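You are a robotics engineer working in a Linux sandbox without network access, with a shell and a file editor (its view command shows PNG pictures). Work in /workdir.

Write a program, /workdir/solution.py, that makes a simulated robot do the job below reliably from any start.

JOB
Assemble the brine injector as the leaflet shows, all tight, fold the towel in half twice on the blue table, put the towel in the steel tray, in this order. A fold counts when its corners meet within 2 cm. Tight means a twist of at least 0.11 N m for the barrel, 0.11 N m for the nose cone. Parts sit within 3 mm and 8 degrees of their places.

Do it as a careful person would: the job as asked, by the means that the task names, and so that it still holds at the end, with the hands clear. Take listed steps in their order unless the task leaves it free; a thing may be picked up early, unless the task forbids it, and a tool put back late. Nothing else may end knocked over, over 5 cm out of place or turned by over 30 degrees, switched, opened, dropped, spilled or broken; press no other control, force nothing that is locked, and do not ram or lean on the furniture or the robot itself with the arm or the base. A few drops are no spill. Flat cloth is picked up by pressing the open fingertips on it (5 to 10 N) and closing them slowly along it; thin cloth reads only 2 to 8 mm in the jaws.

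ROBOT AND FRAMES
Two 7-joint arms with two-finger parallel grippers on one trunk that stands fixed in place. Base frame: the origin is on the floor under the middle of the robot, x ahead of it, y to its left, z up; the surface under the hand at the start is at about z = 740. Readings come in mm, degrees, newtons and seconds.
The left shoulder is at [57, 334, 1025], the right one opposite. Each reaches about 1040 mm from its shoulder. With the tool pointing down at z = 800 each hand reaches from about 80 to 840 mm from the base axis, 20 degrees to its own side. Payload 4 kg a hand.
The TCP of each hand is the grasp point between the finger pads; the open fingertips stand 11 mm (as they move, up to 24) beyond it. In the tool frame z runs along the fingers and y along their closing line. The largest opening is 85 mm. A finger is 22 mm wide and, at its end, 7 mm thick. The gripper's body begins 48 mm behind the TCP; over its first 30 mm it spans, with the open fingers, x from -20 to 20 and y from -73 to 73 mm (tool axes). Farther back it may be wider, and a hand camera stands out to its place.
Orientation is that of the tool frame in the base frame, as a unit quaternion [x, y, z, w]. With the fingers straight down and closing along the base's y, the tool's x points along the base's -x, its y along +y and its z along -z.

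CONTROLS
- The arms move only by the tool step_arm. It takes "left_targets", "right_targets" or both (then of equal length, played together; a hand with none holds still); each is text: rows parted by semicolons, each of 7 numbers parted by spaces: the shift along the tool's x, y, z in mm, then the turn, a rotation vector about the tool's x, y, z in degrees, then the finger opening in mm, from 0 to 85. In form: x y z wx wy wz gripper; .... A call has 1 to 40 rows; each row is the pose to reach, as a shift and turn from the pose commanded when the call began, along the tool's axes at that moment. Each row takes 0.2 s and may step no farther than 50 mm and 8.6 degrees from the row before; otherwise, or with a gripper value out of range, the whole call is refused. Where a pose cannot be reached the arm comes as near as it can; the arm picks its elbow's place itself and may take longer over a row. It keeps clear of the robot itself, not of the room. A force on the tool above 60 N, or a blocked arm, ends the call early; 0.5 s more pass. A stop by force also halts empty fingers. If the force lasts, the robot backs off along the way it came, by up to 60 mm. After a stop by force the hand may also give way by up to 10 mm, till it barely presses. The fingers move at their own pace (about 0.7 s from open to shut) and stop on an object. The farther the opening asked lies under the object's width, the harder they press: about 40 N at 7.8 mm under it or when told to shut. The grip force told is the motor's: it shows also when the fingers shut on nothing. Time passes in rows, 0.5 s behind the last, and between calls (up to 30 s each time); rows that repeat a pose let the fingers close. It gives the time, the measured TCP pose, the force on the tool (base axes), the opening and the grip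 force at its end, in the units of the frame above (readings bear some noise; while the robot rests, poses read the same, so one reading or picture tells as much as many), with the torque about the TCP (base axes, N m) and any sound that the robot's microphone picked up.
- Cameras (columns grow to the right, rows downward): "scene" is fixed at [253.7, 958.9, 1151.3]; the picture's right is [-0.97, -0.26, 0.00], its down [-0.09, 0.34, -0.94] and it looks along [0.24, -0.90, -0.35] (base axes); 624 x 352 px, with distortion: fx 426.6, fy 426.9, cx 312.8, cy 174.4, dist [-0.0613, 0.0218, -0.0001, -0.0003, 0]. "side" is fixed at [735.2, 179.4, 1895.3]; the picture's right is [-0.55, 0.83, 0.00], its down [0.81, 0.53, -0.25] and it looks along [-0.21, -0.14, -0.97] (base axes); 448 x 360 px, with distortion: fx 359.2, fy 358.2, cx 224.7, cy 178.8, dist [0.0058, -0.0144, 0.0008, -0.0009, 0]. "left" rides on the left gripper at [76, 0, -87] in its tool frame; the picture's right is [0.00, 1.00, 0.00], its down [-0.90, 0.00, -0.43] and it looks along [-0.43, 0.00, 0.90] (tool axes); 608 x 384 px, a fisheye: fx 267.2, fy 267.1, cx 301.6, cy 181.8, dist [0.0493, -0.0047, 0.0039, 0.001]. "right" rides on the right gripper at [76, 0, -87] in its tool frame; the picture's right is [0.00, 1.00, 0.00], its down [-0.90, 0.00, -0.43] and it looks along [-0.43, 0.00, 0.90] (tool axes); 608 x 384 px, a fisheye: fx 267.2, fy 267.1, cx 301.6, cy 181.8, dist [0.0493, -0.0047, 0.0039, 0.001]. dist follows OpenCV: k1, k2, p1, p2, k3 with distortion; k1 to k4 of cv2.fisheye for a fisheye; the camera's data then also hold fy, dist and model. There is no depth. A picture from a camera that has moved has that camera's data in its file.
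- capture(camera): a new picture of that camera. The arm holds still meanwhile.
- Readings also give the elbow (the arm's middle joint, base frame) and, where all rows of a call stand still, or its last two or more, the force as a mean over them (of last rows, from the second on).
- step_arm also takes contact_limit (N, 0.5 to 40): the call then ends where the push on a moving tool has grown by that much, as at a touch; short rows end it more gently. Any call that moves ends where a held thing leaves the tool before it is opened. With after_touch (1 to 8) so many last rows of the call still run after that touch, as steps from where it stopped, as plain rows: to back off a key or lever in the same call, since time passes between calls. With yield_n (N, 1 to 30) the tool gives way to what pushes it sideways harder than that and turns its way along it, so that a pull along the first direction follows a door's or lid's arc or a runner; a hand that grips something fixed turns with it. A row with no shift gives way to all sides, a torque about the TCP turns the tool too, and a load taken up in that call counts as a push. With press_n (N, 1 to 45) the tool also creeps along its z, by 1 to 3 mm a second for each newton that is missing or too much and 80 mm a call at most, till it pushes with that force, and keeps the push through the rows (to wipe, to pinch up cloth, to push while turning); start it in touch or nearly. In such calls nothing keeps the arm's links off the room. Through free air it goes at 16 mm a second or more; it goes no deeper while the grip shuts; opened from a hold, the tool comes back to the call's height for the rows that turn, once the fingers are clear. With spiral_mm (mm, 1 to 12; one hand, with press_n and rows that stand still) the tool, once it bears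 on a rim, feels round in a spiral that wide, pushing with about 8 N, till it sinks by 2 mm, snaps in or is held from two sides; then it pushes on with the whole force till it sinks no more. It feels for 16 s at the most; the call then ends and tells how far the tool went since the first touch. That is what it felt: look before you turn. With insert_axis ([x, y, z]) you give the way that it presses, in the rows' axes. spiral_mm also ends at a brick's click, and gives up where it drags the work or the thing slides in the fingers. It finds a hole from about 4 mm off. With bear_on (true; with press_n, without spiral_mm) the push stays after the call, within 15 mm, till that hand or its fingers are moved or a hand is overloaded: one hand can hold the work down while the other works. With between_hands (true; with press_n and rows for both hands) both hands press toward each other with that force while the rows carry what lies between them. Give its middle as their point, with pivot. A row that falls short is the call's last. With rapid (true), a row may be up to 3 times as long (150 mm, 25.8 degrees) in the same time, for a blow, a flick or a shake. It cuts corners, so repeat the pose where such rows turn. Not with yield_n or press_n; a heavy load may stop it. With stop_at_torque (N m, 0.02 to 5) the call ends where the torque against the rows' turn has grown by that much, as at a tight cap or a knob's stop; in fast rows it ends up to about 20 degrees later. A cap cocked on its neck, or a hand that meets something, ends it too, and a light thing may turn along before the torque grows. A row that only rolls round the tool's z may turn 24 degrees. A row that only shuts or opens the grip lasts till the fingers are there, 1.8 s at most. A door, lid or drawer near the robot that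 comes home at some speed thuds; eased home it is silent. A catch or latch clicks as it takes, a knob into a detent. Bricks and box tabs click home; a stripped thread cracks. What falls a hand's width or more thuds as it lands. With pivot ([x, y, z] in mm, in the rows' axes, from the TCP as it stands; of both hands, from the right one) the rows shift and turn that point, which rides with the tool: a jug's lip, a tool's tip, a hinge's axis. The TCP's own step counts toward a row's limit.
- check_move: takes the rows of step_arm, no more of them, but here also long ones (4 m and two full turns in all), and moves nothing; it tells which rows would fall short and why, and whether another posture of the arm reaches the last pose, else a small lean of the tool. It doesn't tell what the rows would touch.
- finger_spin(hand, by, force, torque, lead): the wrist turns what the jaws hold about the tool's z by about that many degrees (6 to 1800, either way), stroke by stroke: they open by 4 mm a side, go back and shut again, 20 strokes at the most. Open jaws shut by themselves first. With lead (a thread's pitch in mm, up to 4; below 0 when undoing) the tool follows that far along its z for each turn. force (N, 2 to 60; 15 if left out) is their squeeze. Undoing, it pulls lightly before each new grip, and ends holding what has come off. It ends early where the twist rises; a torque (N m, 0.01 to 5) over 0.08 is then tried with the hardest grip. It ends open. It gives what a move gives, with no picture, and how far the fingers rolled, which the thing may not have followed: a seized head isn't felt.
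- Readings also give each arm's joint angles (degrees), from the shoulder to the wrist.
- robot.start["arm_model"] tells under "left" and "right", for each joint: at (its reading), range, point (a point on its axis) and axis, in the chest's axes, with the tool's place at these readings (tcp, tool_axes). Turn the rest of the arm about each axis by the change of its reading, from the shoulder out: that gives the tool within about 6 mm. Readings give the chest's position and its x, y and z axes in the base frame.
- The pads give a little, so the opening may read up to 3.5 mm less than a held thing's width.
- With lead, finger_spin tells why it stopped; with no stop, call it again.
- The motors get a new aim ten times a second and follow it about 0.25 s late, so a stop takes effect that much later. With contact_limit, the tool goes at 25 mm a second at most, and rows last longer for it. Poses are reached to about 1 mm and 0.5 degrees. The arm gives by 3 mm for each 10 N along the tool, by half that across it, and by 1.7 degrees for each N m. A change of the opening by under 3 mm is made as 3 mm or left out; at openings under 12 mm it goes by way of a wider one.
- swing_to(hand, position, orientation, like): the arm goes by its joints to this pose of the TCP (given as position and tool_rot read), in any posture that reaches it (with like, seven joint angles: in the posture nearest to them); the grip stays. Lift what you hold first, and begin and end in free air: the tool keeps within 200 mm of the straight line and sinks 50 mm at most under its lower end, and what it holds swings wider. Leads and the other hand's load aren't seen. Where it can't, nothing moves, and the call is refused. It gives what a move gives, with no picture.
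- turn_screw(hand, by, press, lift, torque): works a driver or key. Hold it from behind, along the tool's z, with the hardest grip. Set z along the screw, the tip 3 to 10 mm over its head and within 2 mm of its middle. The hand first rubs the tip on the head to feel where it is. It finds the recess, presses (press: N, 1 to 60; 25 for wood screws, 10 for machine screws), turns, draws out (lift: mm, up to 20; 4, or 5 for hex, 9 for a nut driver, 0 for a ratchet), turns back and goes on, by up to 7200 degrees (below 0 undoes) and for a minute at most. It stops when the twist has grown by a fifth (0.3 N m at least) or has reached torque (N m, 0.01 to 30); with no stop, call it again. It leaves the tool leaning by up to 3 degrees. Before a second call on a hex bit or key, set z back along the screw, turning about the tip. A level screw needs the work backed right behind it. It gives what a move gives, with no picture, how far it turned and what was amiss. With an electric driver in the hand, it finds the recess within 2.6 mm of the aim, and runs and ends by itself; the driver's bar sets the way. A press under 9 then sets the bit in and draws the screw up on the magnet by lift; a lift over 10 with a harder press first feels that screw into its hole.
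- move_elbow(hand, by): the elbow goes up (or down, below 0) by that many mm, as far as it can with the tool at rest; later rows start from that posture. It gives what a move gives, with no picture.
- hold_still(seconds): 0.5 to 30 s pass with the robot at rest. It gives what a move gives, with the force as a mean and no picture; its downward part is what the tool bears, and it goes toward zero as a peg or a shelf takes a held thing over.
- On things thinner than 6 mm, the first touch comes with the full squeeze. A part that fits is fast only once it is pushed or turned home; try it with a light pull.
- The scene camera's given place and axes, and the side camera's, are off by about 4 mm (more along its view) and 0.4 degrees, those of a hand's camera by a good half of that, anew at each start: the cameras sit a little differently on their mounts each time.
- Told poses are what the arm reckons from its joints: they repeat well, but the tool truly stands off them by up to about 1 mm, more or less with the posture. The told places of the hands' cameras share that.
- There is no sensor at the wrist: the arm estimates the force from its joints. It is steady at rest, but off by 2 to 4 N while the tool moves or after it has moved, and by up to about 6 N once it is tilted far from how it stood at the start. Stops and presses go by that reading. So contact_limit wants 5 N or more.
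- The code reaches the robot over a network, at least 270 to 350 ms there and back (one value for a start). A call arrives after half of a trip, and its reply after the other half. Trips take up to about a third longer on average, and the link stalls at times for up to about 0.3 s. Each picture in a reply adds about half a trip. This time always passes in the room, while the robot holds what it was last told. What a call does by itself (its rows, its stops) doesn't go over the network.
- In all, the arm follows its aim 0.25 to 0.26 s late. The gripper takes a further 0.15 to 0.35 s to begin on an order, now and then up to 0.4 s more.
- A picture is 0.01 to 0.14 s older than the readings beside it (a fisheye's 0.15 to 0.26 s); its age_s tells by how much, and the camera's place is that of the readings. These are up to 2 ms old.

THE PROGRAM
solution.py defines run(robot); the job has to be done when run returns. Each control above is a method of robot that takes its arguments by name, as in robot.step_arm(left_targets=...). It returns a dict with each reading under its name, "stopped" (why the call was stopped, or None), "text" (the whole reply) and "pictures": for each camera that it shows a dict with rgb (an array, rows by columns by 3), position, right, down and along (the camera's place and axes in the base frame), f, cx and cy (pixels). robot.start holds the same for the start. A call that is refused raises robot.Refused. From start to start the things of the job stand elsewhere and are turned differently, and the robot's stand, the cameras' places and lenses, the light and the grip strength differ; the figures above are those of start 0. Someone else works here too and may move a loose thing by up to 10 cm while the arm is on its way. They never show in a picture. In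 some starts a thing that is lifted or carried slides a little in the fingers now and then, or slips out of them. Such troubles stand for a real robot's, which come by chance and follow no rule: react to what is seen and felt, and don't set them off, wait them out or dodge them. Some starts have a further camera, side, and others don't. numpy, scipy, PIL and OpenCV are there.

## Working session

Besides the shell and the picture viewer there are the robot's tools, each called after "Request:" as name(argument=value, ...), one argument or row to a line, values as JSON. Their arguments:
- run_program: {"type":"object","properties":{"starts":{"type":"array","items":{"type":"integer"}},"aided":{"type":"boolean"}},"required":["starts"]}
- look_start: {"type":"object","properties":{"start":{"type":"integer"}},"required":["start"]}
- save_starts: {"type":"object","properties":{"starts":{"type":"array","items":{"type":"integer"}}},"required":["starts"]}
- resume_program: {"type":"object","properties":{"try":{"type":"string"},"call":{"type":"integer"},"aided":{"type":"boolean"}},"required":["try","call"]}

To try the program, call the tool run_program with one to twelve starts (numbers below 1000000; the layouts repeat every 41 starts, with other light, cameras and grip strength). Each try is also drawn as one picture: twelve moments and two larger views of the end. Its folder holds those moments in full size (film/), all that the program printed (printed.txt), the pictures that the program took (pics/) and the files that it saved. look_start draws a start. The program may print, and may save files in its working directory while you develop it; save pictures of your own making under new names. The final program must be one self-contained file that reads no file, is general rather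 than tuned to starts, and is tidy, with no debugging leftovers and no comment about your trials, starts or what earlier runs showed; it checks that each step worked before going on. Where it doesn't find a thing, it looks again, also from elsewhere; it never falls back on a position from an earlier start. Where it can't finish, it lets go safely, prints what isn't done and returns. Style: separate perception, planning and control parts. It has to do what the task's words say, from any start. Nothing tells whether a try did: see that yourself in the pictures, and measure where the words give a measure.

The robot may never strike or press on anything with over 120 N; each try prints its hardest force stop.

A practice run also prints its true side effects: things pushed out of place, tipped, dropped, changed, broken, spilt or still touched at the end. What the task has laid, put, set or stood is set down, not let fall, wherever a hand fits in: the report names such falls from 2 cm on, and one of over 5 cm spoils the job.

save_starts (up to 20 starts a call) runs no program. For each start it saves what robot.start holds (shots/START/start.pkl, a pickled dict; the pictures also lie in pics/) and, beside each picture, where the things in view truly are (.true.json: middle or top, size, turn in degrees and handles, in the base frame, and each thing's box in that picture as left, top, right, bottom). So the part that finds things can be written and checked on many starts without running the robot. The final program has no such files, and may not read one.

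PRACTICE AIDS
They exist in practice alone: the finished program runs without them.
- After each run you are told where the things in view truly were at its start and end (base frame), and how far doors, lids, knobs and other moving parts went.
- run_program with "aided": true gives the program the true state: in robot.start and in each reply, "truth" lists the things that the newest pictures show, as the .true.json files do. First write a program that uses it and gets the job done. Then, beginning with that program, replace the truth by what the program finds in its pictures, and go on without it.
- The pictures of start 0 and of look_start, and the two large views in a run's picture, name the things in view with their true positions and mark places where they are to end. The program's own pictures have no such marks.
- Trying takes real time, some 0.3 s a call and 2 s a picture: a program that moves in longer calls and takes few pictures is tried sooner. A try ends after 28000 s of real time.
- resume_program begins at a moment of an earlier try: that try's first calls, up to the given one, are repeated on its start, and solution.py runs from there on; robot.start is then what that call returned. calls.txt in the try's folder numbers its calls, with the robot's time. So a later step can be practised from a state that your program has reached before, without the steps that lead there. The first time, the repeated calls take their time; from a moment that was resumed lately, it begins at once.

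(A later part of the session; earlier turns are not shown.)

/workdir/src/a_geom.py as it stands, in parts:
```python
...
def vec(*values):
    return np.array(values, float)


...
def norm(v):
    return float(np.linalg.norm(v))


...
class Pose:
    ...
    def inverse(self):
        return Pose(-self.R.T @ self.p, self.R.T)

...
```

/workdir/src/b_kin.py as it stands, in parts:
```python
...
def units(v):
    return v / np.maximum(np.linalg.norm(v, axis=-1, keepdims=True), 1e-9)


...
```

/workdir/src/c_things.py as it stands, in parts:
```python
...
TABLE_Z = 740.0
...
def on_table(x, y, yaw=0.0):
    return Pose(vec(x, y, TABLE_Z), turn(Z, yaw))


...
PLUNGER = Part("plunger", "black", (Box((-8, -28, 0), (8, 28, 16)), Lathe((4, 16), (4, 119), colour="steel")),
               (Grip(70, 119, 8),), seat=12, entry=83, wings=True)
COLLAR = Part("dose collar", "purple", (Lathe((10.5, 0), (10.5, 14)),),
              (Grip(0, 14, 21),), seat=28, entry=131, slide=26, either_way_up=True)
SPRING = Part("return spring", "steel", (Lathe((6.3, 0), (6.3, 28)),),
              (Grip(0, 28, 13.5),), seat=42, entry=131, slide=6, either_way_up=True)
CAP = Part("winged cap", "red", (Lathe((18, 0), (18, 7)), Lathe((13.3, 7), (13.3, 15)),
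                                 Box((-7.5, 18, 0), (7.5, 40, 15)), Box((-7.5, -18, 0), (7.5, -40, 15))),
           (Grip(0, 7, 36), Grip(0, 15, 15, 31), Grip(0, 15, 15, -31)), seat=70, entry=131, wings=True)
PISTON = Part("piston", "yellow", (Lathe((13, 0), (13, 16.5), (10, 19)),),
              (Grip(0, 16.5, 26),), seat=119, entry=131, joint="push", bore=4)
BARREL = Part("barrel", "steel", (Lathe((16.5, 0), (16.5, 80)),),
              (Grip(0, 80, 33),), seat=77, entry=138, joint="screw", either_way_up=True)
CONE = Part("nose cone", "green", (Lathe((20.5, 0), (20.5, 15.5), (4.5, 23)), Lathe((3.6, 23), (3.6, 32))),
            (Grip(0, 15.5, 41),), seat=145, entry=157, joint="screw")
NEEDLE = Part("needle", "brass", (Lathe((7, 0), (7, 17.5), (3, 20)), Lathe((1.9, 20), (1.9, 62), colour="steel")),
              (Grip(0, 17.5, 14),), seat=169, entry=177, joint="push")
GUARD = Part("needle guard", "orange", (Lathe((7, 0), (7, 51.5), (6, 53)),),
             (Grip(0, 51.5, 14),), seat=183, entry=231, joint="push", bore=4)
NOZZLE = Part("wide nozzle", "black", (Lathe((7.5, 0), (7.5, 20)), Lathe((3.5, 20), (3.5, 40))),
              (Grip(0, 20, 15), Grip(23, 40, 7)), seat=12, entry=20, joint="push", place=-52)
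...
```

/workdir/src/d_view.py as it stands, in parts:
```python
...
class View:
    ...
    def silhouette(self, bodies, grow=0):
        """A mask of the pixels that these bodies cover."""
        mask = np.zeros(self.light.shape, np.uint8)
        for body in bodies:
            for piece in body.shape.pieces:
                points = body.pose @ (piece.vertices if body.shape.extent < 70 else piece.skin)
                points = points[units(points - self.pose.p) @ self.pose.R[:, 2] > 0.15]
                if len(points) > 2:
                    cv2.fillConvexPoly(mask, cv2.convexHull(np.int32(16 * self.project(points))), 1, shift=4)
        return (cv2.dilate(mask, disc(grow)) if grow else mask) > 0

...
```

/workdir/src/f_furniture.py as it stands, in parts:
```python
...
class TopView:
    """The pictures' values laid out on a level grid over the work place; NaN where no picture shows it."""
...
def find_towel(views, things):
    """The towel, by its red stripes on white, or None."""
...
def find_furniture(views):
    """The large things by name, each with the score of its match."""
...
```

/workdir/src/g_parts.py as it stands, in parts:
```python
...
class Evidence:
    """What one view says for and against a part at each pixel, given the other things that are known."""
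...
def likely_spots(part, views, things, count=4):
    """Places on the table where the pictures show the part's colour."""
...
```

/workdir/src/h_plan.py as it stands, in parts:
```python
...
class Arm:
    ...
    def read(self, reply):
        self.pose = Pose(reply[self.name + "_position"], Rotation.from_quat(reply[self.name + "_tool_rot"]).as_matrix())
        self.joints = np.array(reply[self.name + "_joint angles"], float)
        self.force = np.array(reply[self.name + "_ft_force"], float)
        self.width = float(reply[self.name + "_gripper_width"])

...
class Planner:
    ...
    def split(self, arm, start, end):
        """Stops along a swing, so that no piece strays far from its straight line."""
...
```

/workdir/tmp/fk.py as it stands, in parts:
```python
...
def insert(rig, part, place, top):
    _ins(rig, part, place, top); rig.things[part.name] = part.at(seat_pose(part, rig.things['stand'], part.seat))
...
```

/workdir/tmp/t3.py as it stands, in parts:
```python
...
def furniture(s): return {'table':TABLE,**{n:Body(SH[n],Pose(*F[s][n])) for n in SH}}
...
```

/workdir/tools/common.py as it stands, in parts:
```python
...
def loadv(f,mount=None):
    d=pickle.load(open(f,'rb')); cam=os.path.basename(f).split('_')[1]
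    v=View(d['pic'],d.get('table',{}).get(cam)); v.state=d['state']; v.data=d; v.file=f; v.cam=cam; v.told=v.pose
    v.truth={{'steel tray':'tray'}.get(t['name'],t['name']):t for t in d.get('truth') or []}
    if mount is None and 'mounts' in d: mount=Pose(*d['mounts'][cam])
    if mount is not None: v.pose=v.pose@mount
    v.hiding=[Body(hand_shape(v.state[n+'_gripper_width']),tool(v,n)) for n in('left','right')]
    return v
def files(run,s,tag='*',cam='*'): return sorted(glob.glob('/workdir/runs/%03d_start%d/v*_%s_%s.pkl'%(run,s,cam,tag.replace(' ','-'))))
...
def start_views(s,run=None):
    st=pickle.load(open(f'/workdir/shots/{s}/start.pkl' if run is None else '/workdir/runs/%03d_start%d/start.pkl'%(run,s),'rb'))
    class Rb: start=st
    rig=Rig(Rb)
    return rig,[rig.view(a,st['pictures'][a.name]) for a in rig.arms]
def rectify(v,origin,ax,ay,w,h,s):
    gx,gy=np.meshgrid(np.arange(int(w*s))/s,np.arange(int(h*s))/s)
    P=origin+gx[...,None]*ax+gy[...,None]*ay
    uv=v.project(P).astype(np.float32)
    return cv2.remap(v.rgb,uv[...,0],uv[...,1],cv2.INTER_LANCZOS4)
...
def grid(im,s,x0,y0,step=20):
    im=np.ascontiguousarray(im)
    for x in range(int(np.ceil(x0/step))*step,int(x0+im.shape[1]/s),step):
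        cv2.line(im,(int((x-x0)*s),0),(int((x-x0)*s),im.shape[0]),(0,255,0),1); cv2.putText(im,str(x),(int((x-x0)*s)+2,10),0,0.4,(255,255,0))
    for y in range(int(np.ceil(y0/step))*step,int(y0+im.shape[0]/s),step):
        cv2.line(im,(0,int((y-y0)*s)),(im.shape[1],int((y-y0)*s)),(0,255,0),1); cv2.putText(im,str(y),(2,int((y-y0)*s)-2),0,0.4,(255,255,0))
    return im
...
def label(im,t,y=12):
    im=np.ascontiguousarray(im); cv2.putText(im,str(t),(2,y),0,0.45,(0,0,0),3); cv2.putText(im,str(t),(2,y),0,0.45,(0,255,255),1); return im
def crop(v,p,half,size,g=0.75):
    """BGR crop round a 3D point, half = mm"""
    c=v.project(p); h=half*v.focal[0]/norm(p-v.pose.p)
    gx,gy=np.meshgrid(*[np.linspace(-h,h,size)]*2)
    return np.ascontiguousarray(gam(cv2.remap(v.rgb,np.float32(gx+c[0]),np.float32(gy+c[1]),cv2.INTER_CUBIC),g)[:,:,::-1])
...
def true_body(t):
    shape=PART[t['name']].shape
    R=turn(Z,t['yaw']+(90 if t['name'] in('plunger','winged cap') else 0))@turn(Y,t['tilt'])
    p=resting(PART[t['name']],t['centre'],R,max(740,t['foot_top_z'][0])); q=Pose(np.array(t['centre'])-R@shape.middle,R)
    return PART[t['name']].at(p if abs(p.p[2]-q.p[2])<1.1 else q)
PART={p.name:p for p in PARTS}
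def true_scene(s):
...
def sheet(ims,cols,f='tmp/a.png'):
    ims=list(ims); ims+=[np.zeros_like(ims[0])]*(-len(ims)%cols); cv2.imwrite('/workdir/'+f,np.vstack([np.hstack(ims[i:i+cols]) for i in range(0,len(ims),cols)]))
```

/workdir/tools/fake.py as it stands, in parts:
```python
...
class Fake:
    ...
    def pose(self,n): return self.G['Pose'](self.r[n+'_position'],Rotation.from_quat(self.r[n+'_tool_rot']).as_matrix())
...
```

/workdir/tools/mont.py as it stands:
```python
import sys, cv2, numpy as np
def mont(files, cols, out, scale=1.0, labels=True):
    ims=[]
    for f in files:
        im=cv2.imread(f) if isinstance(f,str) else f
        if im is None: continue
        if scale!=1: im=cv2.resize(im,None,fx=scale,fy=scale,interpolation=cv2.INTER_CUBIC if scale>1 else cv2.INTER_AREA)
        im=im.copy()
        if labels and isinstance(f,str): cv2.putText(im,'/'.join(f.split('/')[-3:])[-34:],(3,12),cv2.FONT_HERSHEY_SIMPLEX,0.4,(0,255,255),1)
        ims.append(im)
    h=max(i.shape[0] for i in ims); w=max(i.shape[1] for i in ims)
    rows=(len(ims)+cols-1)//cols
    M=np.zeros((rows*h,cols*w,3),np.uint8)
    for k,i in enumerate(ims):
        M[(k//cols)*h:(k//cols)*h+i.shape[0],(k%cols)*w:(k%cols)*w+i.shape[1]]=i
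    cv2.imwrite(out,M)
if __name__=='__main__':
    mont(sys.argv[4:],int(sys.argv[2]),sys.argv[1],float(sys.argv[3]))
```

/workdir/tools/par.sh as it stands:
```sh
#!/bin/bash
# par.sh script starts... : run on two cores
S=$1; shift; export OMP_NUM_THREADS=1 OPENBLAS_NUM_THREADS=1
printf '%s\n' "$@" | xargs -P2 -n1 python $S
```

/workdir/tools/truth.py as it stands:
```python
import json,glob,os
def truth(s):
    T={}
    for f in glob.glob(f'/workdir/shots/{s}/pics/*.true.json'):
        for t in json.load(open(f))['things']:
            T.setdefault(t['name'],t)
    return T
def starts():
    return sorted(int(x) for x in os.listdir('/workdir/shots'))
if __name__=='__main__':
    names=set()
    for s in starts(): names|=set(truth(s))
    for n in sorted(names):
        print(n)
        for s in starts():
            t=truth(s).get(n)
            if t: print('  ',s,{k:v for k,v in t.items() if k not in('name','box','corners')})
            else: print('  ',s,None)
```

```bash
cd /workdir; python - <<'E'
import re
f='src/d_view.py'; s=open(f).read()
s=s.replace("""                points = points[units(points - self.pose.p) @ self.pose.R[:, 2] > 0.15]
""","""                depths = (points - self.pose.p) @ self.pose.R[:, 2]
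                points = points[depths > np.maximum(0.15 * np.linalg.norm(points - self.pose.p, axis=1), 12)]
""")
open(f,'w').write(s)
E
cat > tmp/t2b.py <<'E'
import sys; sys.path.insert(0,'tools')
from common import *
MM=pickle.load(open('tmp/mounts5.pkl','rb'))
for s in map(int,sys.argv[1:]):
    rig,V=start_views(s,5)
    for v,a in zip(V,rig.arms): v.pose=v.pose@Pose(MM[s][a.name])
    V+=[loadv(files(5,s,'over',c)[0],Pose(MM[s][c])) for c in('left','right')]
    t=time.time(); F=find_furniture(V); T=true_scene(s)
    print(s,'%.0fs'%(time.time()-t),*['%s %.2f %s'%(n,sc,(b.pose.p-T[n].pose.p)[:2].round() if n in T else '') for n,(b,sc) in F.items()])
    pickle.dump({n:(b.pose.p,b.pose.R) for n,(b,sc) in F.items()},open('tmp/furn5_%d.pkl'%s,'wb'))
E
tools/par.sh tmp/t2b.py 0 2 3 4 5 7 9 10 12 14 16 19
python - <<'E'
import pickle
pickle.dump({s:pickle.load(open('/workdir/tmp/furn5_%d.pkl'%s,'rb')) for s in (0,2,3,4,5,7,9,10,12,14,16,19)},open('/workdir/tmp/furn5.pkl','wb'))
E
tools/par.sh tmp/t3.py 0 2 3 4 5 7 9 10 12 14 16 19
```

```text
2 5s table top 0.77 [-0. -2.] board 0.92 [-0. -0.] tray 0.95 [ 4. -5.] leaflet 0.96 [-2. -4.] stand 0.86 [ 1. -1.]
0 6s table top 0.75 [-0.  2.] board 0.96 [1. 2.] tray 0.90 [ 3. -1.] leaflet 0.96  stand 0.92 [ 2. -4.]
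3 5s table top 0.77 [-0.  1.] board 0.88 [ 0. -1.] tray 0.94 [ 3. -9.] leaflet 0.97  stand 0.94 [-0. -3.]
4 5s table top 0.69 [ 0. -3.] board 0.91 [ 0. -1.] tray 0.95 [ 1. -4.] leaflet 0.92 [-0.  8.] stand 0.85 [ 0. -0.]
5 6s table top 0.61 [-2. -2.] board 0.93 [-1. -1.] tray 0.92 [3. 0.] leaflet 0.96 [-0. -8.] stand 0.92 [ 0. -1.]
7 6s table top 0.70 [-3.  0.] board 0.93 [-1.  1.] tray 0.96 [ 1. -6.] leaflet 0.94  stand 0.96 [-1.  0.]
9 5s table top 0.73 [-0.  2.] board 0.95 [-0.  3.] tray 0.92 [-1. -6.] leaflet 0.95  stand 0.88 [-1.  1.]
10 6s table top 0.74 [ 1. -0.] board 0.87 [0. 1.] tray 0.94 [-2. -5.] leaflet 0.96  stand 0.92 [-0.  1.]
12 5s table top 0.56 [-5.  4.] board 0.83 [1. 1.] tray 0.58 [-1. -5.] leaflet 0.93 [-2.  8.] stand 0.93 [1. 0.]
14 5s table top 0.70 [0. 2.] board 0.94 [2. 2.] tray 0.93 [1. 0.] leaflet 0.93 [1. 3.] stand 0.77 [2. 0.]
16 5s table top 0.71 [-0. -1.] board 0.85 [0. 0.] tray 0.95 [-1.  1.] leaflet 0.96 [-0.  5.] stand 0.94 [ 1. -1.]
19 5s table top 0.74 [-2. -1.] board 0.92 [ 1. -0.] tray 0.96 [ 2. -5.] leaflet 0.95  stand 0.89 [ 1. -1.]
 0 tw[-10. -20.] cap 0.74 cone 0.92 pist 0.91 coll 0.89 guar 0.91 need 0.61 plun 0.49 nozz 0.88 barr 0.59 [[2.3 0.8 3.3] t92/90 y-180] spri 0.72 14s
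 2 tw[-7. -6.] cap 0.85 cone 0.91 pist 0.83 [[ 0.6 -0.6  3.1] t149/0 y0] coll 0.91 guar 0.83 need 0.67 plun 0.50 nozz 0.75 barr 0.54 spri 0.70 15s
 3 tw[-16.   0.] cap 0.80 cone 0.80 pist 0.89 coll 0.94 guar 0.81 need 0.52 plun 0.50 nozz 0.81 barr 0.52 spri 0.63 [[-2.6 -2.7  4.6] t26/0 y0] 15s
 4 tw[-4. -5.] cap 0.77 cone 0.93 pist 0.91 coll 0.88 guar 0.91 need 0.66 plun 0.51 nozz 0.75 barr 0.42 spri 0.70 15s
 7 tw[-13.  13.] cap 0.79 cone 0.89 pist 0.92 coll 0.95 guar 0.93 need 0.72 plun 0.57 nozz 0.69 barr 0.45 spri 0.63 13s
 5 tw[-11.   1.] cap 0.85 cone 0.87 pist 0.85 coll 0.84 guar 0.82 need 0.43 [[215.4 -12.1 -10. ] t180/0 y0 TRUE 0.46] plun 0.52 nozz 0.68 [[ 1.9 -3.8  5. ] t73/90 y-12] barr 0.47 spri 0.61 [[  88.1 -614.7    1.7] t23/0 y0 TRUE 0.55] 19s
 9 tw[-8.  3.] cap 0.79 cone 0.75 [[-0.2  3.   2.6] t39/23 y0] pist 0.83 [[ 0.2 -0.6  0. ] t180/0 y0] coll 0.84 guar 0.82 [[0.4 1.8 6.3] t82/89 y-87] need 0.64 plun 0.61 nozz 0.70 barr 0.55 spri 0.70 14s
10 tw[-18.  17.] cap 0.84 cone 0.89 pist 0.78 [[0.1 0.4 3.5] t90/0 y0] coll 0.89 guar 0.66 need 0.60 plun 0.48 nozz 0.77 barr 0.59 spri 0.49 [[ 221.9 -311.2   -7.7] t90/0 y0 TRUE 0.66] 19s
12 tw[-6. -8.] cap 0.73 cone 0.78 pist 0.93 coll 0.88 guar 0.73 need 0.61 plun 0.55 nozz 0.85 barr 0.65 spri 0.42 [[382.5  91.3  -7.7] t90/0 y0 TRUE 0.63] 15s
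14 tw[-11.   9.] cap 0.84 cone 0.91 pist 0.87 coll 0.73 [[1.4 2.5 0.8] t15/0 y0] guar 0.78 need 0.39 plun 0.45 nozz 0.69 barr 0.37 spri 0.36 [[ 2.2  0.9 12.7] t27/0 y0] 20s
16 tw[-5.  3.] cap 0.72 cone 0.84 pist 0.98 coll 0.89 guar 0.84 need 0.48 [[ 243.2 -264.   -34. ] t90/0 y0 TRUE 0.41] plun 0.56 nozz 0.60 barr 0.70 spri 0.54 17s
19 tw[-10.  10.] cap 0.87 cone 0.87 pist 0.84 coll 0.92 guar 0.84 need 0.61 plun 0.58 nozz 0.71 barr 0.69 spri 0.63 [[ 2.2  3.3 -2.5] t7/0 y0] 12s
```

```bash
cd /workdir; cat > tmp/q2.py <<'E'
import sys; sys.path.insert(0,'tools'); sys.path.insert(0,'tmp')
from t3 import *
ims=[]
for s,p in ((5,NEEDLE),(16,NEEDLE),(5,SPRING),(10,SPRING),(12,SPRING),(14,SPRING)):
    V=[loadv(f,Pose(MM[s]['left'])) for f in files(5,s,'survey')+files(5,s,'over','left')]
    T=dict(truth(s)); [T.update(v.truth) for v in V]
    things=furniture(s); things['towel']=find_towel(V+[loadv(files(5,s,'over','right')[0],Pose(MM[s]['right']))],things)
    S=pickle.load(open('tmp/things5_%d.pkl'%s,'rb'))
    for q in [CAP,CONE,PISTON,COLLAR,GUARD,NEEDLE,PLUNGER,NOZZLE,BARREL,SPRING]:
        if q is p: break
        things[q.name]=true_body(T[q.name])
    ev={id(v):Evidence(v,p,things).regions[p.colour] for v in V}
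    top=TopView(V,lambda v:ev[id(v)],TABLE_Z+14,step=3.0)
    im=cv2.cvtColor(np.uint8(np.clip(np.nan_to_num(top.values)*127+128,0,255)),cv2.COLOR_GRAY2BGR)
    q=lambda P:(int((P[1]+950)/3),int(P[0]/3))
    cv2.circle(im,q(true_body(T[p.name]).middle),9,(0,255,0))
    for k in likely_spots(p,V,things,6): cv2.circle(im,q(k),6,(0,0,255))
    ims.append(cv2.resize(label(im[60:380,190:580],'%d %s'%(s,p.name)),None,fx=1.3,fy=1.3))
sheet(ims,3)
E
rm -f tmp/a.png; python tmp/q2.py
```

```text
(no output)
```

View /workdir/tmp/a.png

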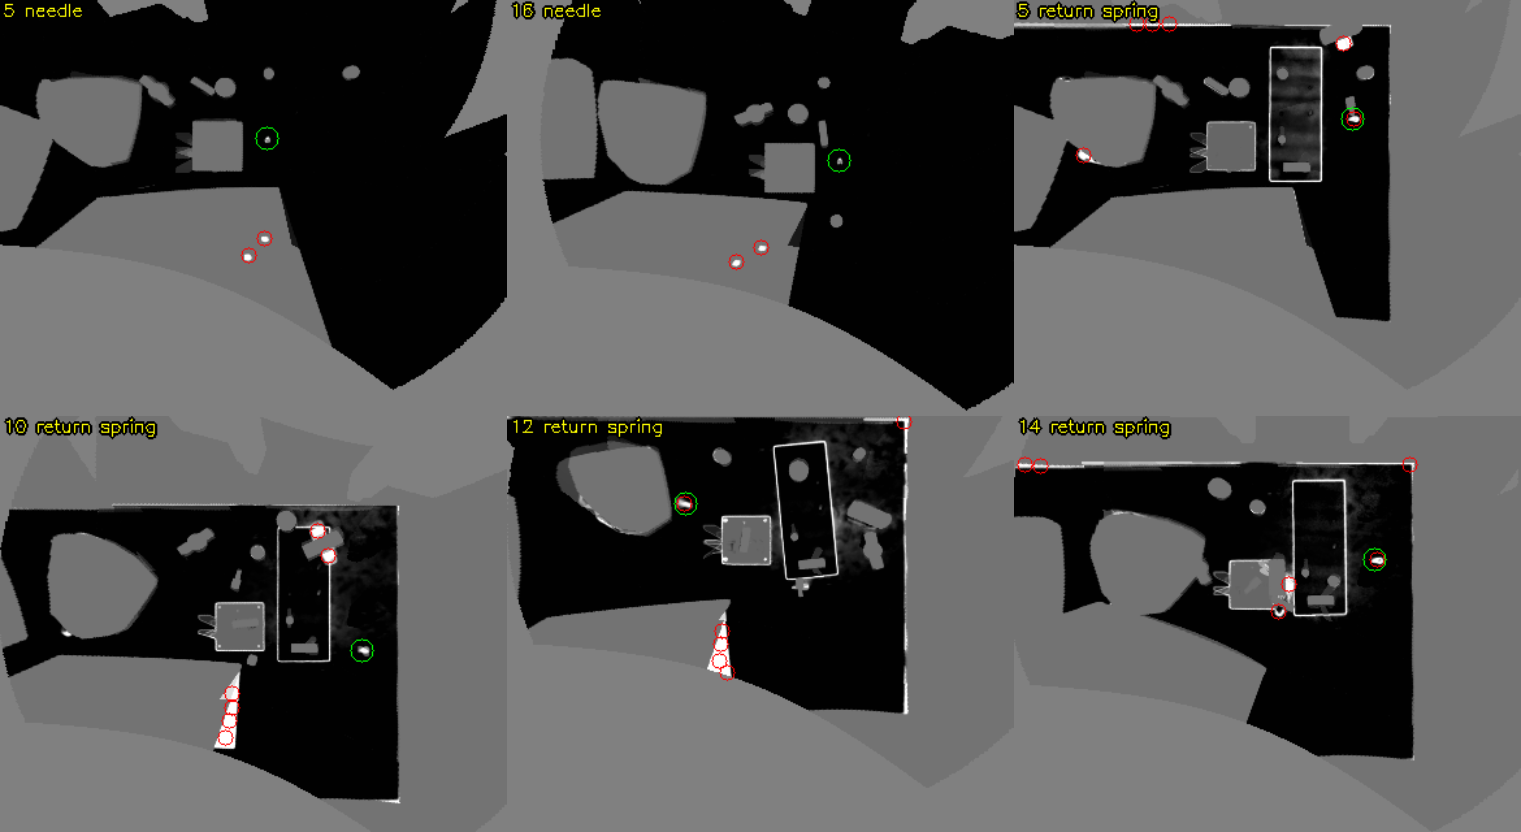

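```bash
cd /workdir; cat > tmp/q3.py <<'E'
import sys; sys.path.insert(0,'tools')
from common import *
np.set_printoptions(precision=0)
for s in range(41):
    T=truth(s)
    if 'drying board' not in T: print(s,'no board'); continue
    b=T['drying board']; B=on_table(*b['centre'][:2],b['yaw']+90).inverse()
    out=[]
    for n,t in T.items():
        if n in PART:
            q=B@np.array(t['centre'],float)
            if abs(q[0])<160 and abs(q[1])<65: out.append('%s(%d,%d z%d t%d)'%(n.split()[-1],q[0],q[1],t['foot_top_z'][0]-740,t['tilt']))
    print(s,*out, [n for n in PART if n not in T])
E
python tmp/q3.py
```

```text
0 plunger(125,0 z10 t0) piston(-25,33 z10 t0) needle(60,-33 z10 t0) []
1 plunger(125,0 z10 t0) needle(60,-33 z10 t0) guard(-70,-31 z10 t90) []
2 plunger(124,1 z10 t0) collar(7,-54 z10 t0) cone(-115,-27 z10 t0) needle(59,-32 z10 t0) []
3 plunger(125,0 z10 t0) cone(-25,-50 z10 t0) needle(59,-33 z10 t0) []
4 plunger(125,0 z10 t0) piston(-90,-21 z10 t0) needle(60,-33 z10 t0) []
5 plunger(125,0 z10 t0) collar(-91,-31 z10 t0) needle(60,-33 z10 t0) []
6 plunger(125,0 z10 t0) needle(60,-33 z10 t0) []
7 plunger(124,0 z10 t0) spring(-91,54 z10 t0) cone(-58,-44 z10 t0) needle(60,-32 z10 t0) guard(-118,6 z10 t90) []
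8 plunger(125,0 z10 t0) collar(-44,45 z10 t0) needle(60,-33 z10 t0) []
9 plunger(125,0 z10 t0) barrel(-67,-39 z10 t90) needle(59,-33 z10 t0) []
10 plunger(125,0 z10 t0) barrel(-113,39 z4 t90) needle(60,-33 z10 t0) []
11 plunger(125,0 z10 t0) needle(60,-33 z10 t0) guard(-39,7 z7 t89) []
12 plunger(125,-1 z10 t0) cone(-90,-7 z10 t0) needle(59,-33 z10 t0) []
13 plunger(125,0 z10 t0) collar(-85,4 z10 t0) spring(-7,-22 z10 t0) cone(-154,64 z-3 t18) needle(60,-33 z10 t0) []
14 plunger(125,0 z10 t0) collar(80,30 z10 t0) needle(60,-33 z10 t0) []
15 plunger(125,0 z10 t0) spring(-119,16 z10 t0) needle(60,-33 z10 t0) guard(143,58 z10 t90) []
16 plunger(125,0 z10 t0) needle(60,-33 z10 t0) []
17 plunger(125,0 z10 t0) cone(-69,-5 z10 t0) needle(60,-33 z10 t0) nozzle(-13,32 z10 t90) []
18 plunger(125,0 z10 t0) spring(21,43 z10 t0) needle(60,-33 z10 t0) []
19 plunger(124,0 z10 t0) collar(-115,-7 z10 t0) needle(59,-33 z10 t0) guard(-154,-33 z10 t90) []
20 plunger(125,0 z10 t0) barrel(-19,-20 z5 t90) cone(-84,-60 z10 t0) needle(60,-32 z10 t0) []
21 plunger(125,0 z10 t0) spring(-96,-1 z10 t0) needle(60,-33 z10 t0) []
22 plunger(125,0 z10 t0) piston(-130,27 z10 t0) needle(60,-33 z10 t0) []
23 plunger(125,0 z10 t0) barrel(18,17 z10 t90) needle(60,-33 z10 t0) []
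24 plunger(125,0 z10 t0) needle(60,-33 z10 t0) []
25 plunger(125,0 z10 t0) spring(21,53 z10 t0) needle(60,-33 z10 t0) []
26 plunger(125,0 z10 t0) needle(60,-33 z10 t0) guard(-107,6 z10 t90) nozzle(-55,47 z10 t90) []
27 plunger(125,0 z10 t0) barrel(-52,-43 z7 t90) needle(60,-33 z10 t0) []
28 plunger(125,0 z10 t0) collar(-24,-53 z10 t0) needle(60,-33 z10 t0) []
29 plunger(125,0 z10 t0) piston(-26,-50 z10 t0) needle(59,-32 z10 t0) guard(-87,2 z10 t90) []
30 plunger(125,0 z10 t0) spring(72,42 z10 t0) needle(60,-33 z10 t0) nozzle(-159,-18 z-3 t73) []
31 plunger(125,0 z10 t0) needle(60,-33 z10 t0) []
32 plunger(125,0 z10 t0) needle(60,-33 z10 t0) nozzle(-42,-16 z9 t90) []
33 plunger(125,0 z10 t0) collar(39,18 z10 t0) needle(59,-33 z10 t0) []
34 plunger(125,0 z10 t0) needle(59,-33 z10 t0) guard(-45,-17 z7 t89) []
35 plunger(124,0 z10 t0) cone(-36,53 z10 t0) needle(59,-33 z10 t0) []
36 plunger(125,0 z10 t0) collar(-127,29 z10 t0) spring(-77,-56 z10 t0) needle(60,-33 z10 t0) []
37 plunger(125,0 z10 t0) needle(59,-33 z10 t0) []
38 plunger(125,0 z10 t0) spring(-107,-20 z10 t0) needle(60,-33 z10 t0) guard(-83,40 z10 t90) []
39 plunger(124,0 z10 t0) piston(43,13 z10 t0) needle(59,-33 z10 t0) guard(3,-21 z10 t90) []
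40 plunger(125,0 z10 t0) needle(60,-33 z10 t0) []
```

```bash
cd /workdir; cat > tmp/q4.py <<'E'
import sys; sys.path.insert(0,'tools')
from common import *
MM=pickle.load(open('tmp/mounts5.pkl','rb'))
ims=[]
for s in (0,4,16):
  for tag in ('plunger','needle'):
    for f in files(5,s,tag)[:2]:
        v=loadv(f,Pose(MM[s]['left'])); T=truth(s); b=T['drying board']; B=on_table(*b['centre'][:2],b['yaw']+90)
        ims.append(crop(v,B@vec(95,-10,25),75,380))
sheet(ims,4)
E
rm -f tmp/a.png; python tmp/q4.py; cat tmp/t8.py
```

```text
import sys; sys.path.insert(0,'tools')
from common import *
t=time.time()
H={p:holds_of(p) for p in PARTS}
if len(sys.argv)>2: print({p.name:len(h) for p,h in H.items()},time.time()-t)
for s in map(int,sys.argv[1:]):
    rig,V=start_views(s); rig.things.update(true_scene(s)); out='%2d'%s
    for p in PARTS:
        t=time.time()
        if p.name in rig.things:
            best,c=plan_transfer(H[p],[pick_station(rig.planner,rig.left,p,rig.things[p.name].pose),seat_station(rig.planner,rig.left,p)])
            out+=' |%s '%p.name.split()[-1][:3]+('NONE' if best is None else '%d %.0f'%(best[0].hold.slant[1],c))+(' %.0fs'%(time.time()-t) if time.time()-t>3 else '')
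        rig.things[p.name]=p.at(seat_pose(p,rig.things['stand'],p.seat))
    print(out,flush=True)
```

View /workdir/tmp/a.png

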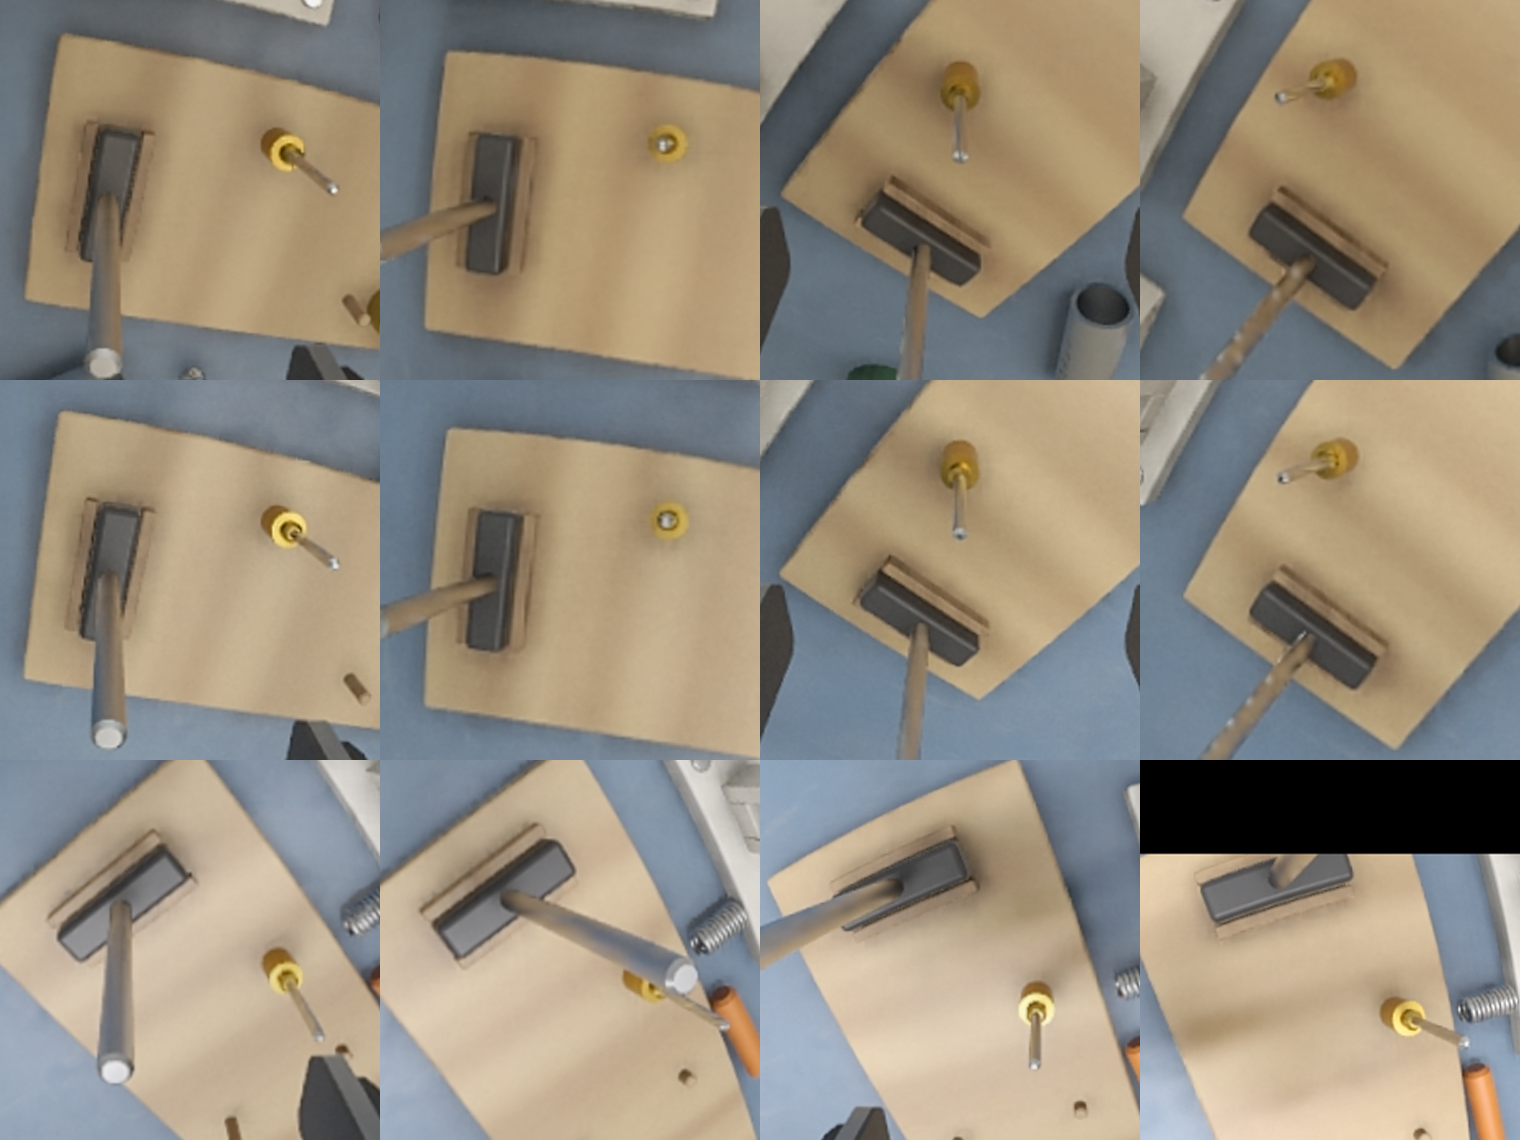

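```bash
cd /workdir; cat > tmp/q4.py <<'E'
import sys; sys.path.insert(0,'tools')
from common import *
MM=pickle.load(open('tmp/mounts5.pkl','rb'))
ims=[]
for s,tag,i in ((16,'survey',1),(16,'survey',2),(16,'needle',0),(16,'return spring',1),(14,'survey',2),(3,'nose cone',0)):
    v=loadv(files(5,s,tag)[i],Pose(MM[s]['left'])); T=truth(s); b=T['drying board']; B=on_table(*b['centre'][:2],b['yaw']+90)
    im=rectify(v,B@vec(-160,-65,10),B.R[:,0],B.R[:,1],320,130,2.4)[:,:,::-1]
    im=grid(im,2.4,-160,-65,40)
    ims.append(label(im,str((B.inverse()@v.pose.p).round()),300))
sheet(ims,2)
E
rm -f tmp/a.png; python tmp/q4.py
```

```text
(no output)
```

View /workdir/tmp/a.png

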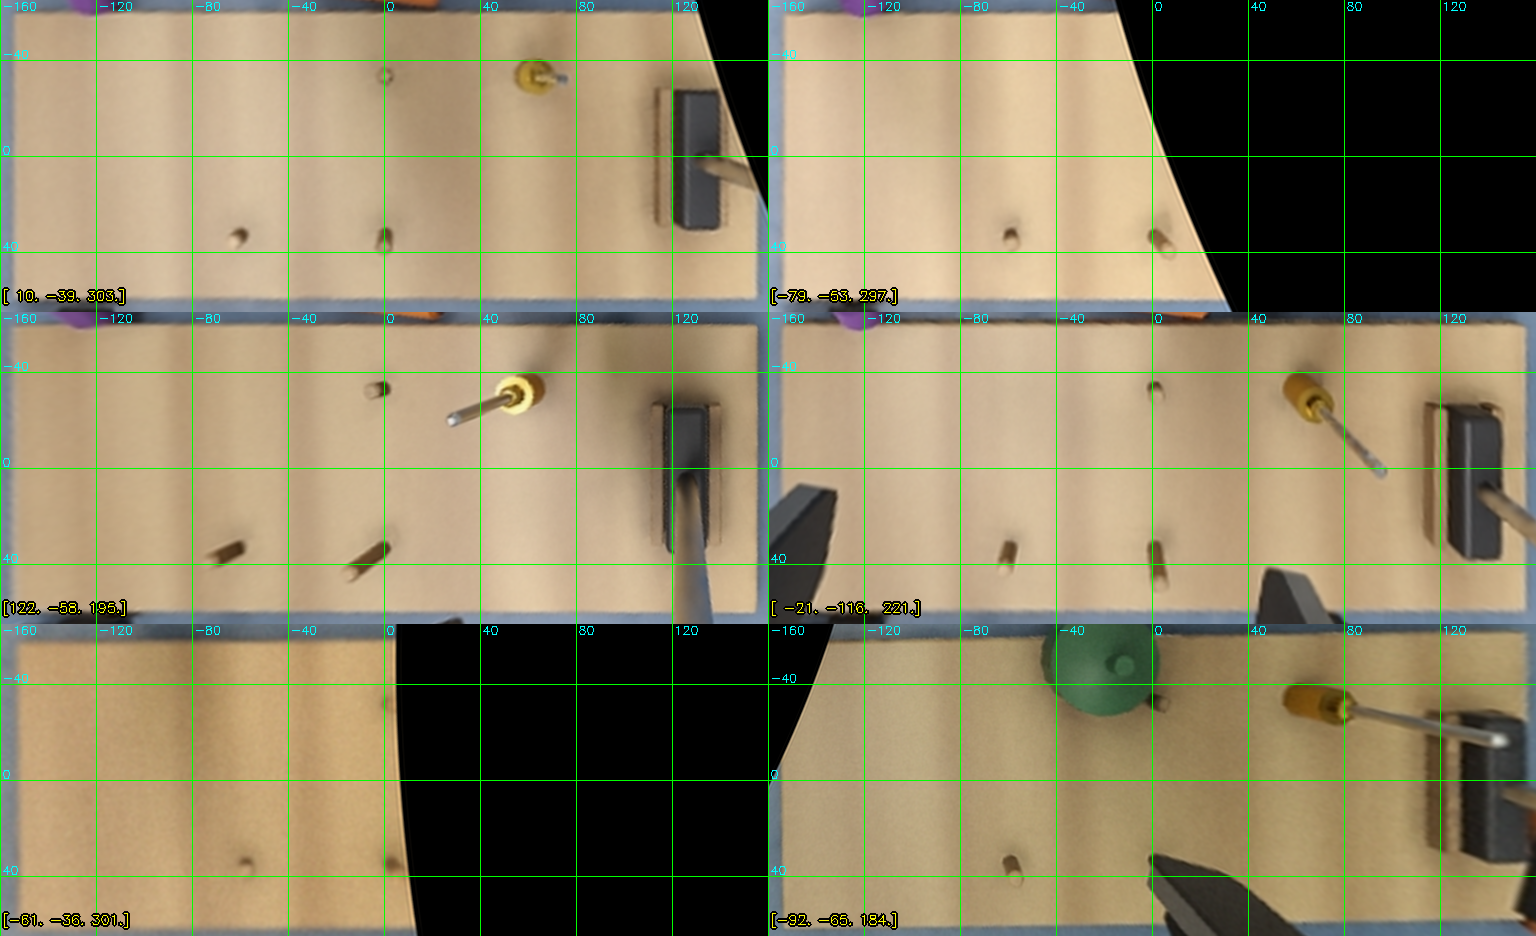

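```bash
cd /workdir; grep -n "=====" runs/006_start17/log.txt; awk '/===== return spring/,/===== winged cap/' runs/006_start17/log.txt | cut -c1-260 | grep -v "\.pkl" | tail -32; awk '/===== wide nozzle/,0' runs/006_start17/log.txt | cut -c1-260 | grep -v "\.pkl" | tail -28
```

```text
24:===== plunger
70:===== dose collar
111:===== return spring
154:===== winged cap
196:===== piston
252:===== barrel
314:===== nose cone
396:===== needle
449:===== needle guard
513:===== wide nozzle
plan return spring (0, 0) cost 3.4 hold [ 0.   0.  42.1] open 26.5 26.5 place z [ 0. -0. -1.] y [-1.  -0.2 -0. ]
  #87 swing_to t=196.4 l [678.8 251.8 944. ] F[-0.3 -1.5  0.3] w34.0   dq 2
  #88 swing_to t=203.1 l [500.5 270.3 875.4] F[-1.2  0.   0.8] w34.0   dq 1
  #89 swing_to t=204.4 l [500.3 270.4 824.8] F[-0.5 -1.2  1.5] w34.0   dq 1
  #91 swing_to t=210.3 l [490.6 278.4 827.1] F[-1.6 -1.2  1.9] w34.0   dq 1
  #92 step_arm t=211.7 l [490.6 278.3 827. ] F[-1.5 -1.3  1.9] w26.0  left joints allow a turn about the tool's z of: [120.0, -350.0] 
seen [492.5 278.2 753.8] [-0. -0.  1.] score 0.67 truth [491.0, 278.0, 754.0] t0 y58 z[740.0, 768.0]
  #94 step_arm t=213.6 l [490.7 274.9 827.3] F[-1.9 -0.5  0.8] w26.0  left joints allow a turn about the tool's z of: [120.0, -350.0] 
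  #95 step_arm t=216.0 l [491.8 276.3 789.7] F[-0.9 -0.9  1. ] w26.0 {'contact_limit': 8} left joints allow a turn about the tool's z of: [120.0, -350.0] 
  #96 step_arm t=218.4 l [491.2 276.3 782.2] F[-0.9 -0.2  1.7] w26.0 {'contact_limit': 6.0} left joints allow a turn about the tool's z of: [120.0, -350.0] 
  #97 step_arm t=219.6 l [492.  277.3 781.1] F[-1.8 -0.4  2. ] w26.0  left joints allow a turn about the tool's z of: [120.0, -350.0] 
  #98 step_arm t=221.1 l [492.1 277.3 781.2] F[-2.  -0.4  2.3] w14.0  left joints allow a turn about the tool's z of: [120.0, -350.0] 
  #99 step_arm t=223.1 l [492.  277.6 821.8] F[-2.7 -0.3 -0.2] w14.0  left joints allow a turn about the tool's z of: [120.0, -350.0] 
  #100 swing_to t=227.0 l [680.5 269.6 996.8] F[-1.6 -0.7  0.2] w14.0   dq 2
  #101 swing_to t=228.3 l [680.8 270.3 947.4] F[-0.3  0.4  1.7] w14.0   dq 1
  #102 step_arm t=229.9 l [680.1 269.5 918.9] F[-2.7 -0.1  2.3] w14.0  left joints allow a turn about the tool's z of: [120.0, -270.0] 
  #103 swing_to t=233.7 r [642.6 127.2 892.2] F[ 0.  -1.4  1.5] w85.2   dq 2
align held [680.5 269.2 892. ] [-0.  0.  1.] change [-0.1  0.9 -0.3] [ 1.2 -0.8 -0.1] top [680.2 268.1 869.3] [-0. -0.  1.] off [-0.6 -0.9 -2.7] sup [[0.47, 0.49, 0.94], [0.72, 0.61, 0.83]] truth [680.0, 269.0, 892.0] t3 y100 z[877.0, 906.0]
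  #106 step_arm t=236.2 l [680.5 268.2 917.1] F[-1.5  1.1  1.8] w14.0  left joints allow a turn about the tool's z of: [120.0, -270.0] 
align held [680.1 268.8 889.6] [-0.  0.  1.] change [-0.5 -0.   0.4] [ 0.3 -0.1  0. ] top [680.4 268.9 870.3] [-0. -0.  1.] off [0.3 0.  0.7] sup [[0.45, 0.53, 0.92], [0.78, 0.62, 0.87]] truth [680.0, 268.0, 890.0] t3 y100 z[875.0, 904.0]
  #109 step_arm t=238.8 l [681.2 268.2 917.2] F[-1.8  0.5  0. ] w14.0  left joints allow a turn about the tool's z of: [120.0, -270.0] 
  #110 step_arm t=242.1 l [682.  268.  912.8] F[-1.9  0.6  0.5] w14.0 {'contact_limit': 6.0} left joints allow a turn about the tool's z of: [120.0, -270.0] stopped in row 10 (left hand): the force on the tool changed by as much as was asked; the commanded pos
   bottom at 131.3
  #113 step_arm t=245.9 l [681.7 267.8 912.7] F[-1.4  0.7 -1.5] w14.0 {'contact_limit': 6} left joints allow a turn about the tool's z of: [120.0, -270.0] stopped in row 11 (left hand): the force on the tool changed by as much as was asked; the commanded pose 
   bottom at 131.2
  #114 hold_still t=247.2 l [681.7 267.7 912.7] F[-1.8  0.   0.1] w14.0 {'seconds': 0.5}  
in [681.0, 267.0, 885.0] t2 y100 z[871.0, 900.0]
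  #116 step_arm t=250.8 l [681.7 267.8 912.7] F[-1.9  0.1 -0.3] w26.8  left joints allow a turn about the tool's z of: [120.0, -270.0] heard: thud 
  #117 step_arm t=252.8 l [682.1 267.6 957.5] F[-1.   0.8  0.1] w26.8  left joints allow a turn about the tool's z of: [120.0, -260.0] 
DONE return spring [455.0, 88.0, 746.0] t90 y-48 z[737.0, 756.0]
  #120 swing_to t=255.7 r [560.8 -31.2 949.7] F[0.5 0.2 0.2] w85.2   dq 1
===== winged cap
===== wide nozzle
plan wide nozzle (0, 24) cost 5.1 hold [-15.    0.   31.4] open 28.0 28.0 place z [ 0.4  0.2 -0.9] y [-0.4  0.9 -0. ]
  #379 swing_to t=1138.6 l [639.3 352.8 959.6] F[-3.1 -1.3  1.4] w26.8   dq 1
  #380 swing_to t=1146.0 l [453.2 294.7 819.8] F[-3.1 -3.3  2.2] w26.8   dq 1
  #381 swing_to t=1153.3 l [541.  411.3 869.2] F[-1.7  0.6  2. ] w26.8   dq 4
  #382 swing_to t=1154.7 l [571.2 415.8 819.2] F[-1.9  0.6  1.4] w26.8   dq 3
  #384 swing_to t=1156.6 l [569.9 407.3 893.3] F[-1.5 -0.2  0.9] w26.8   dq 2
  #385 swing_to t=1160.0 l [580.4 392.6 793.3] F[-4.6 -0.6  3.4] w26.8   dq 2
seen [576.5 450.9 757.3] [ 0.1 -1.   0. ] score 0.78 truth [576.0, 452.0, 757.0] t90 y-177 z[749.0, 766.0]
  #387 step_arm t=1161.9 l [579.4 391.9 794.1] F[-3.9 -1.3  4.2] w26.8  left joints allow a turn about the tool's z of: [330.0, -100.0] 
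  #388 step_arm t=1164.5 l [577.8 430.8 776.3] F[-4.1 -0.3  3.4] w26.8 {'contact_limit': 8} left joints allow a turn about the tool's z of: [330.0, -100.0] 
  #389 step_arm t=1167.3 l [576.7 440.1 771.7] F[-1.6 -0.3  3.5] w27.2 {'contact_limit': 6.0} left joints allow a turn about the tool's z of: [330.0, -100.0] 
  #390 step_arm t=1168.5 l [577.6 439.3 772.5] F[-3.3  1.   2.7] w26.8  left joints allow a turn about the tool's z of: [330.0, -100.0] 
  #391 step_arm t=1170.0 l [577.6 439.3 772.7] F[-4.3  0.   2.2] w6.8  left joints allow a turn about the tool's z of: [330.0, -100.0] 
  #392 step_arm t=1172.0 l [577.3 439.2 812.5] F[-4.5 -0.3  1.6] w6.8  left joints allow a turn about the tool's z of: [330.0, -30.0] 
FAIL Traceback (most recent call last):
  File "solution.py", line 1666, in run
    place = take(rig, part, lambda: seat_station(rig.planner, L, part))
  File "solution.py", line 1576, in take
    if abs(L.width - pick.hold.width) > 4: raise Trouble('width %.1f' % L.width)
                                           ^^^^^^^^^^^^^^^^^^^^^^^^^^^^^^^^^^^^^
<run_path>.Trouble: width 6.8
```

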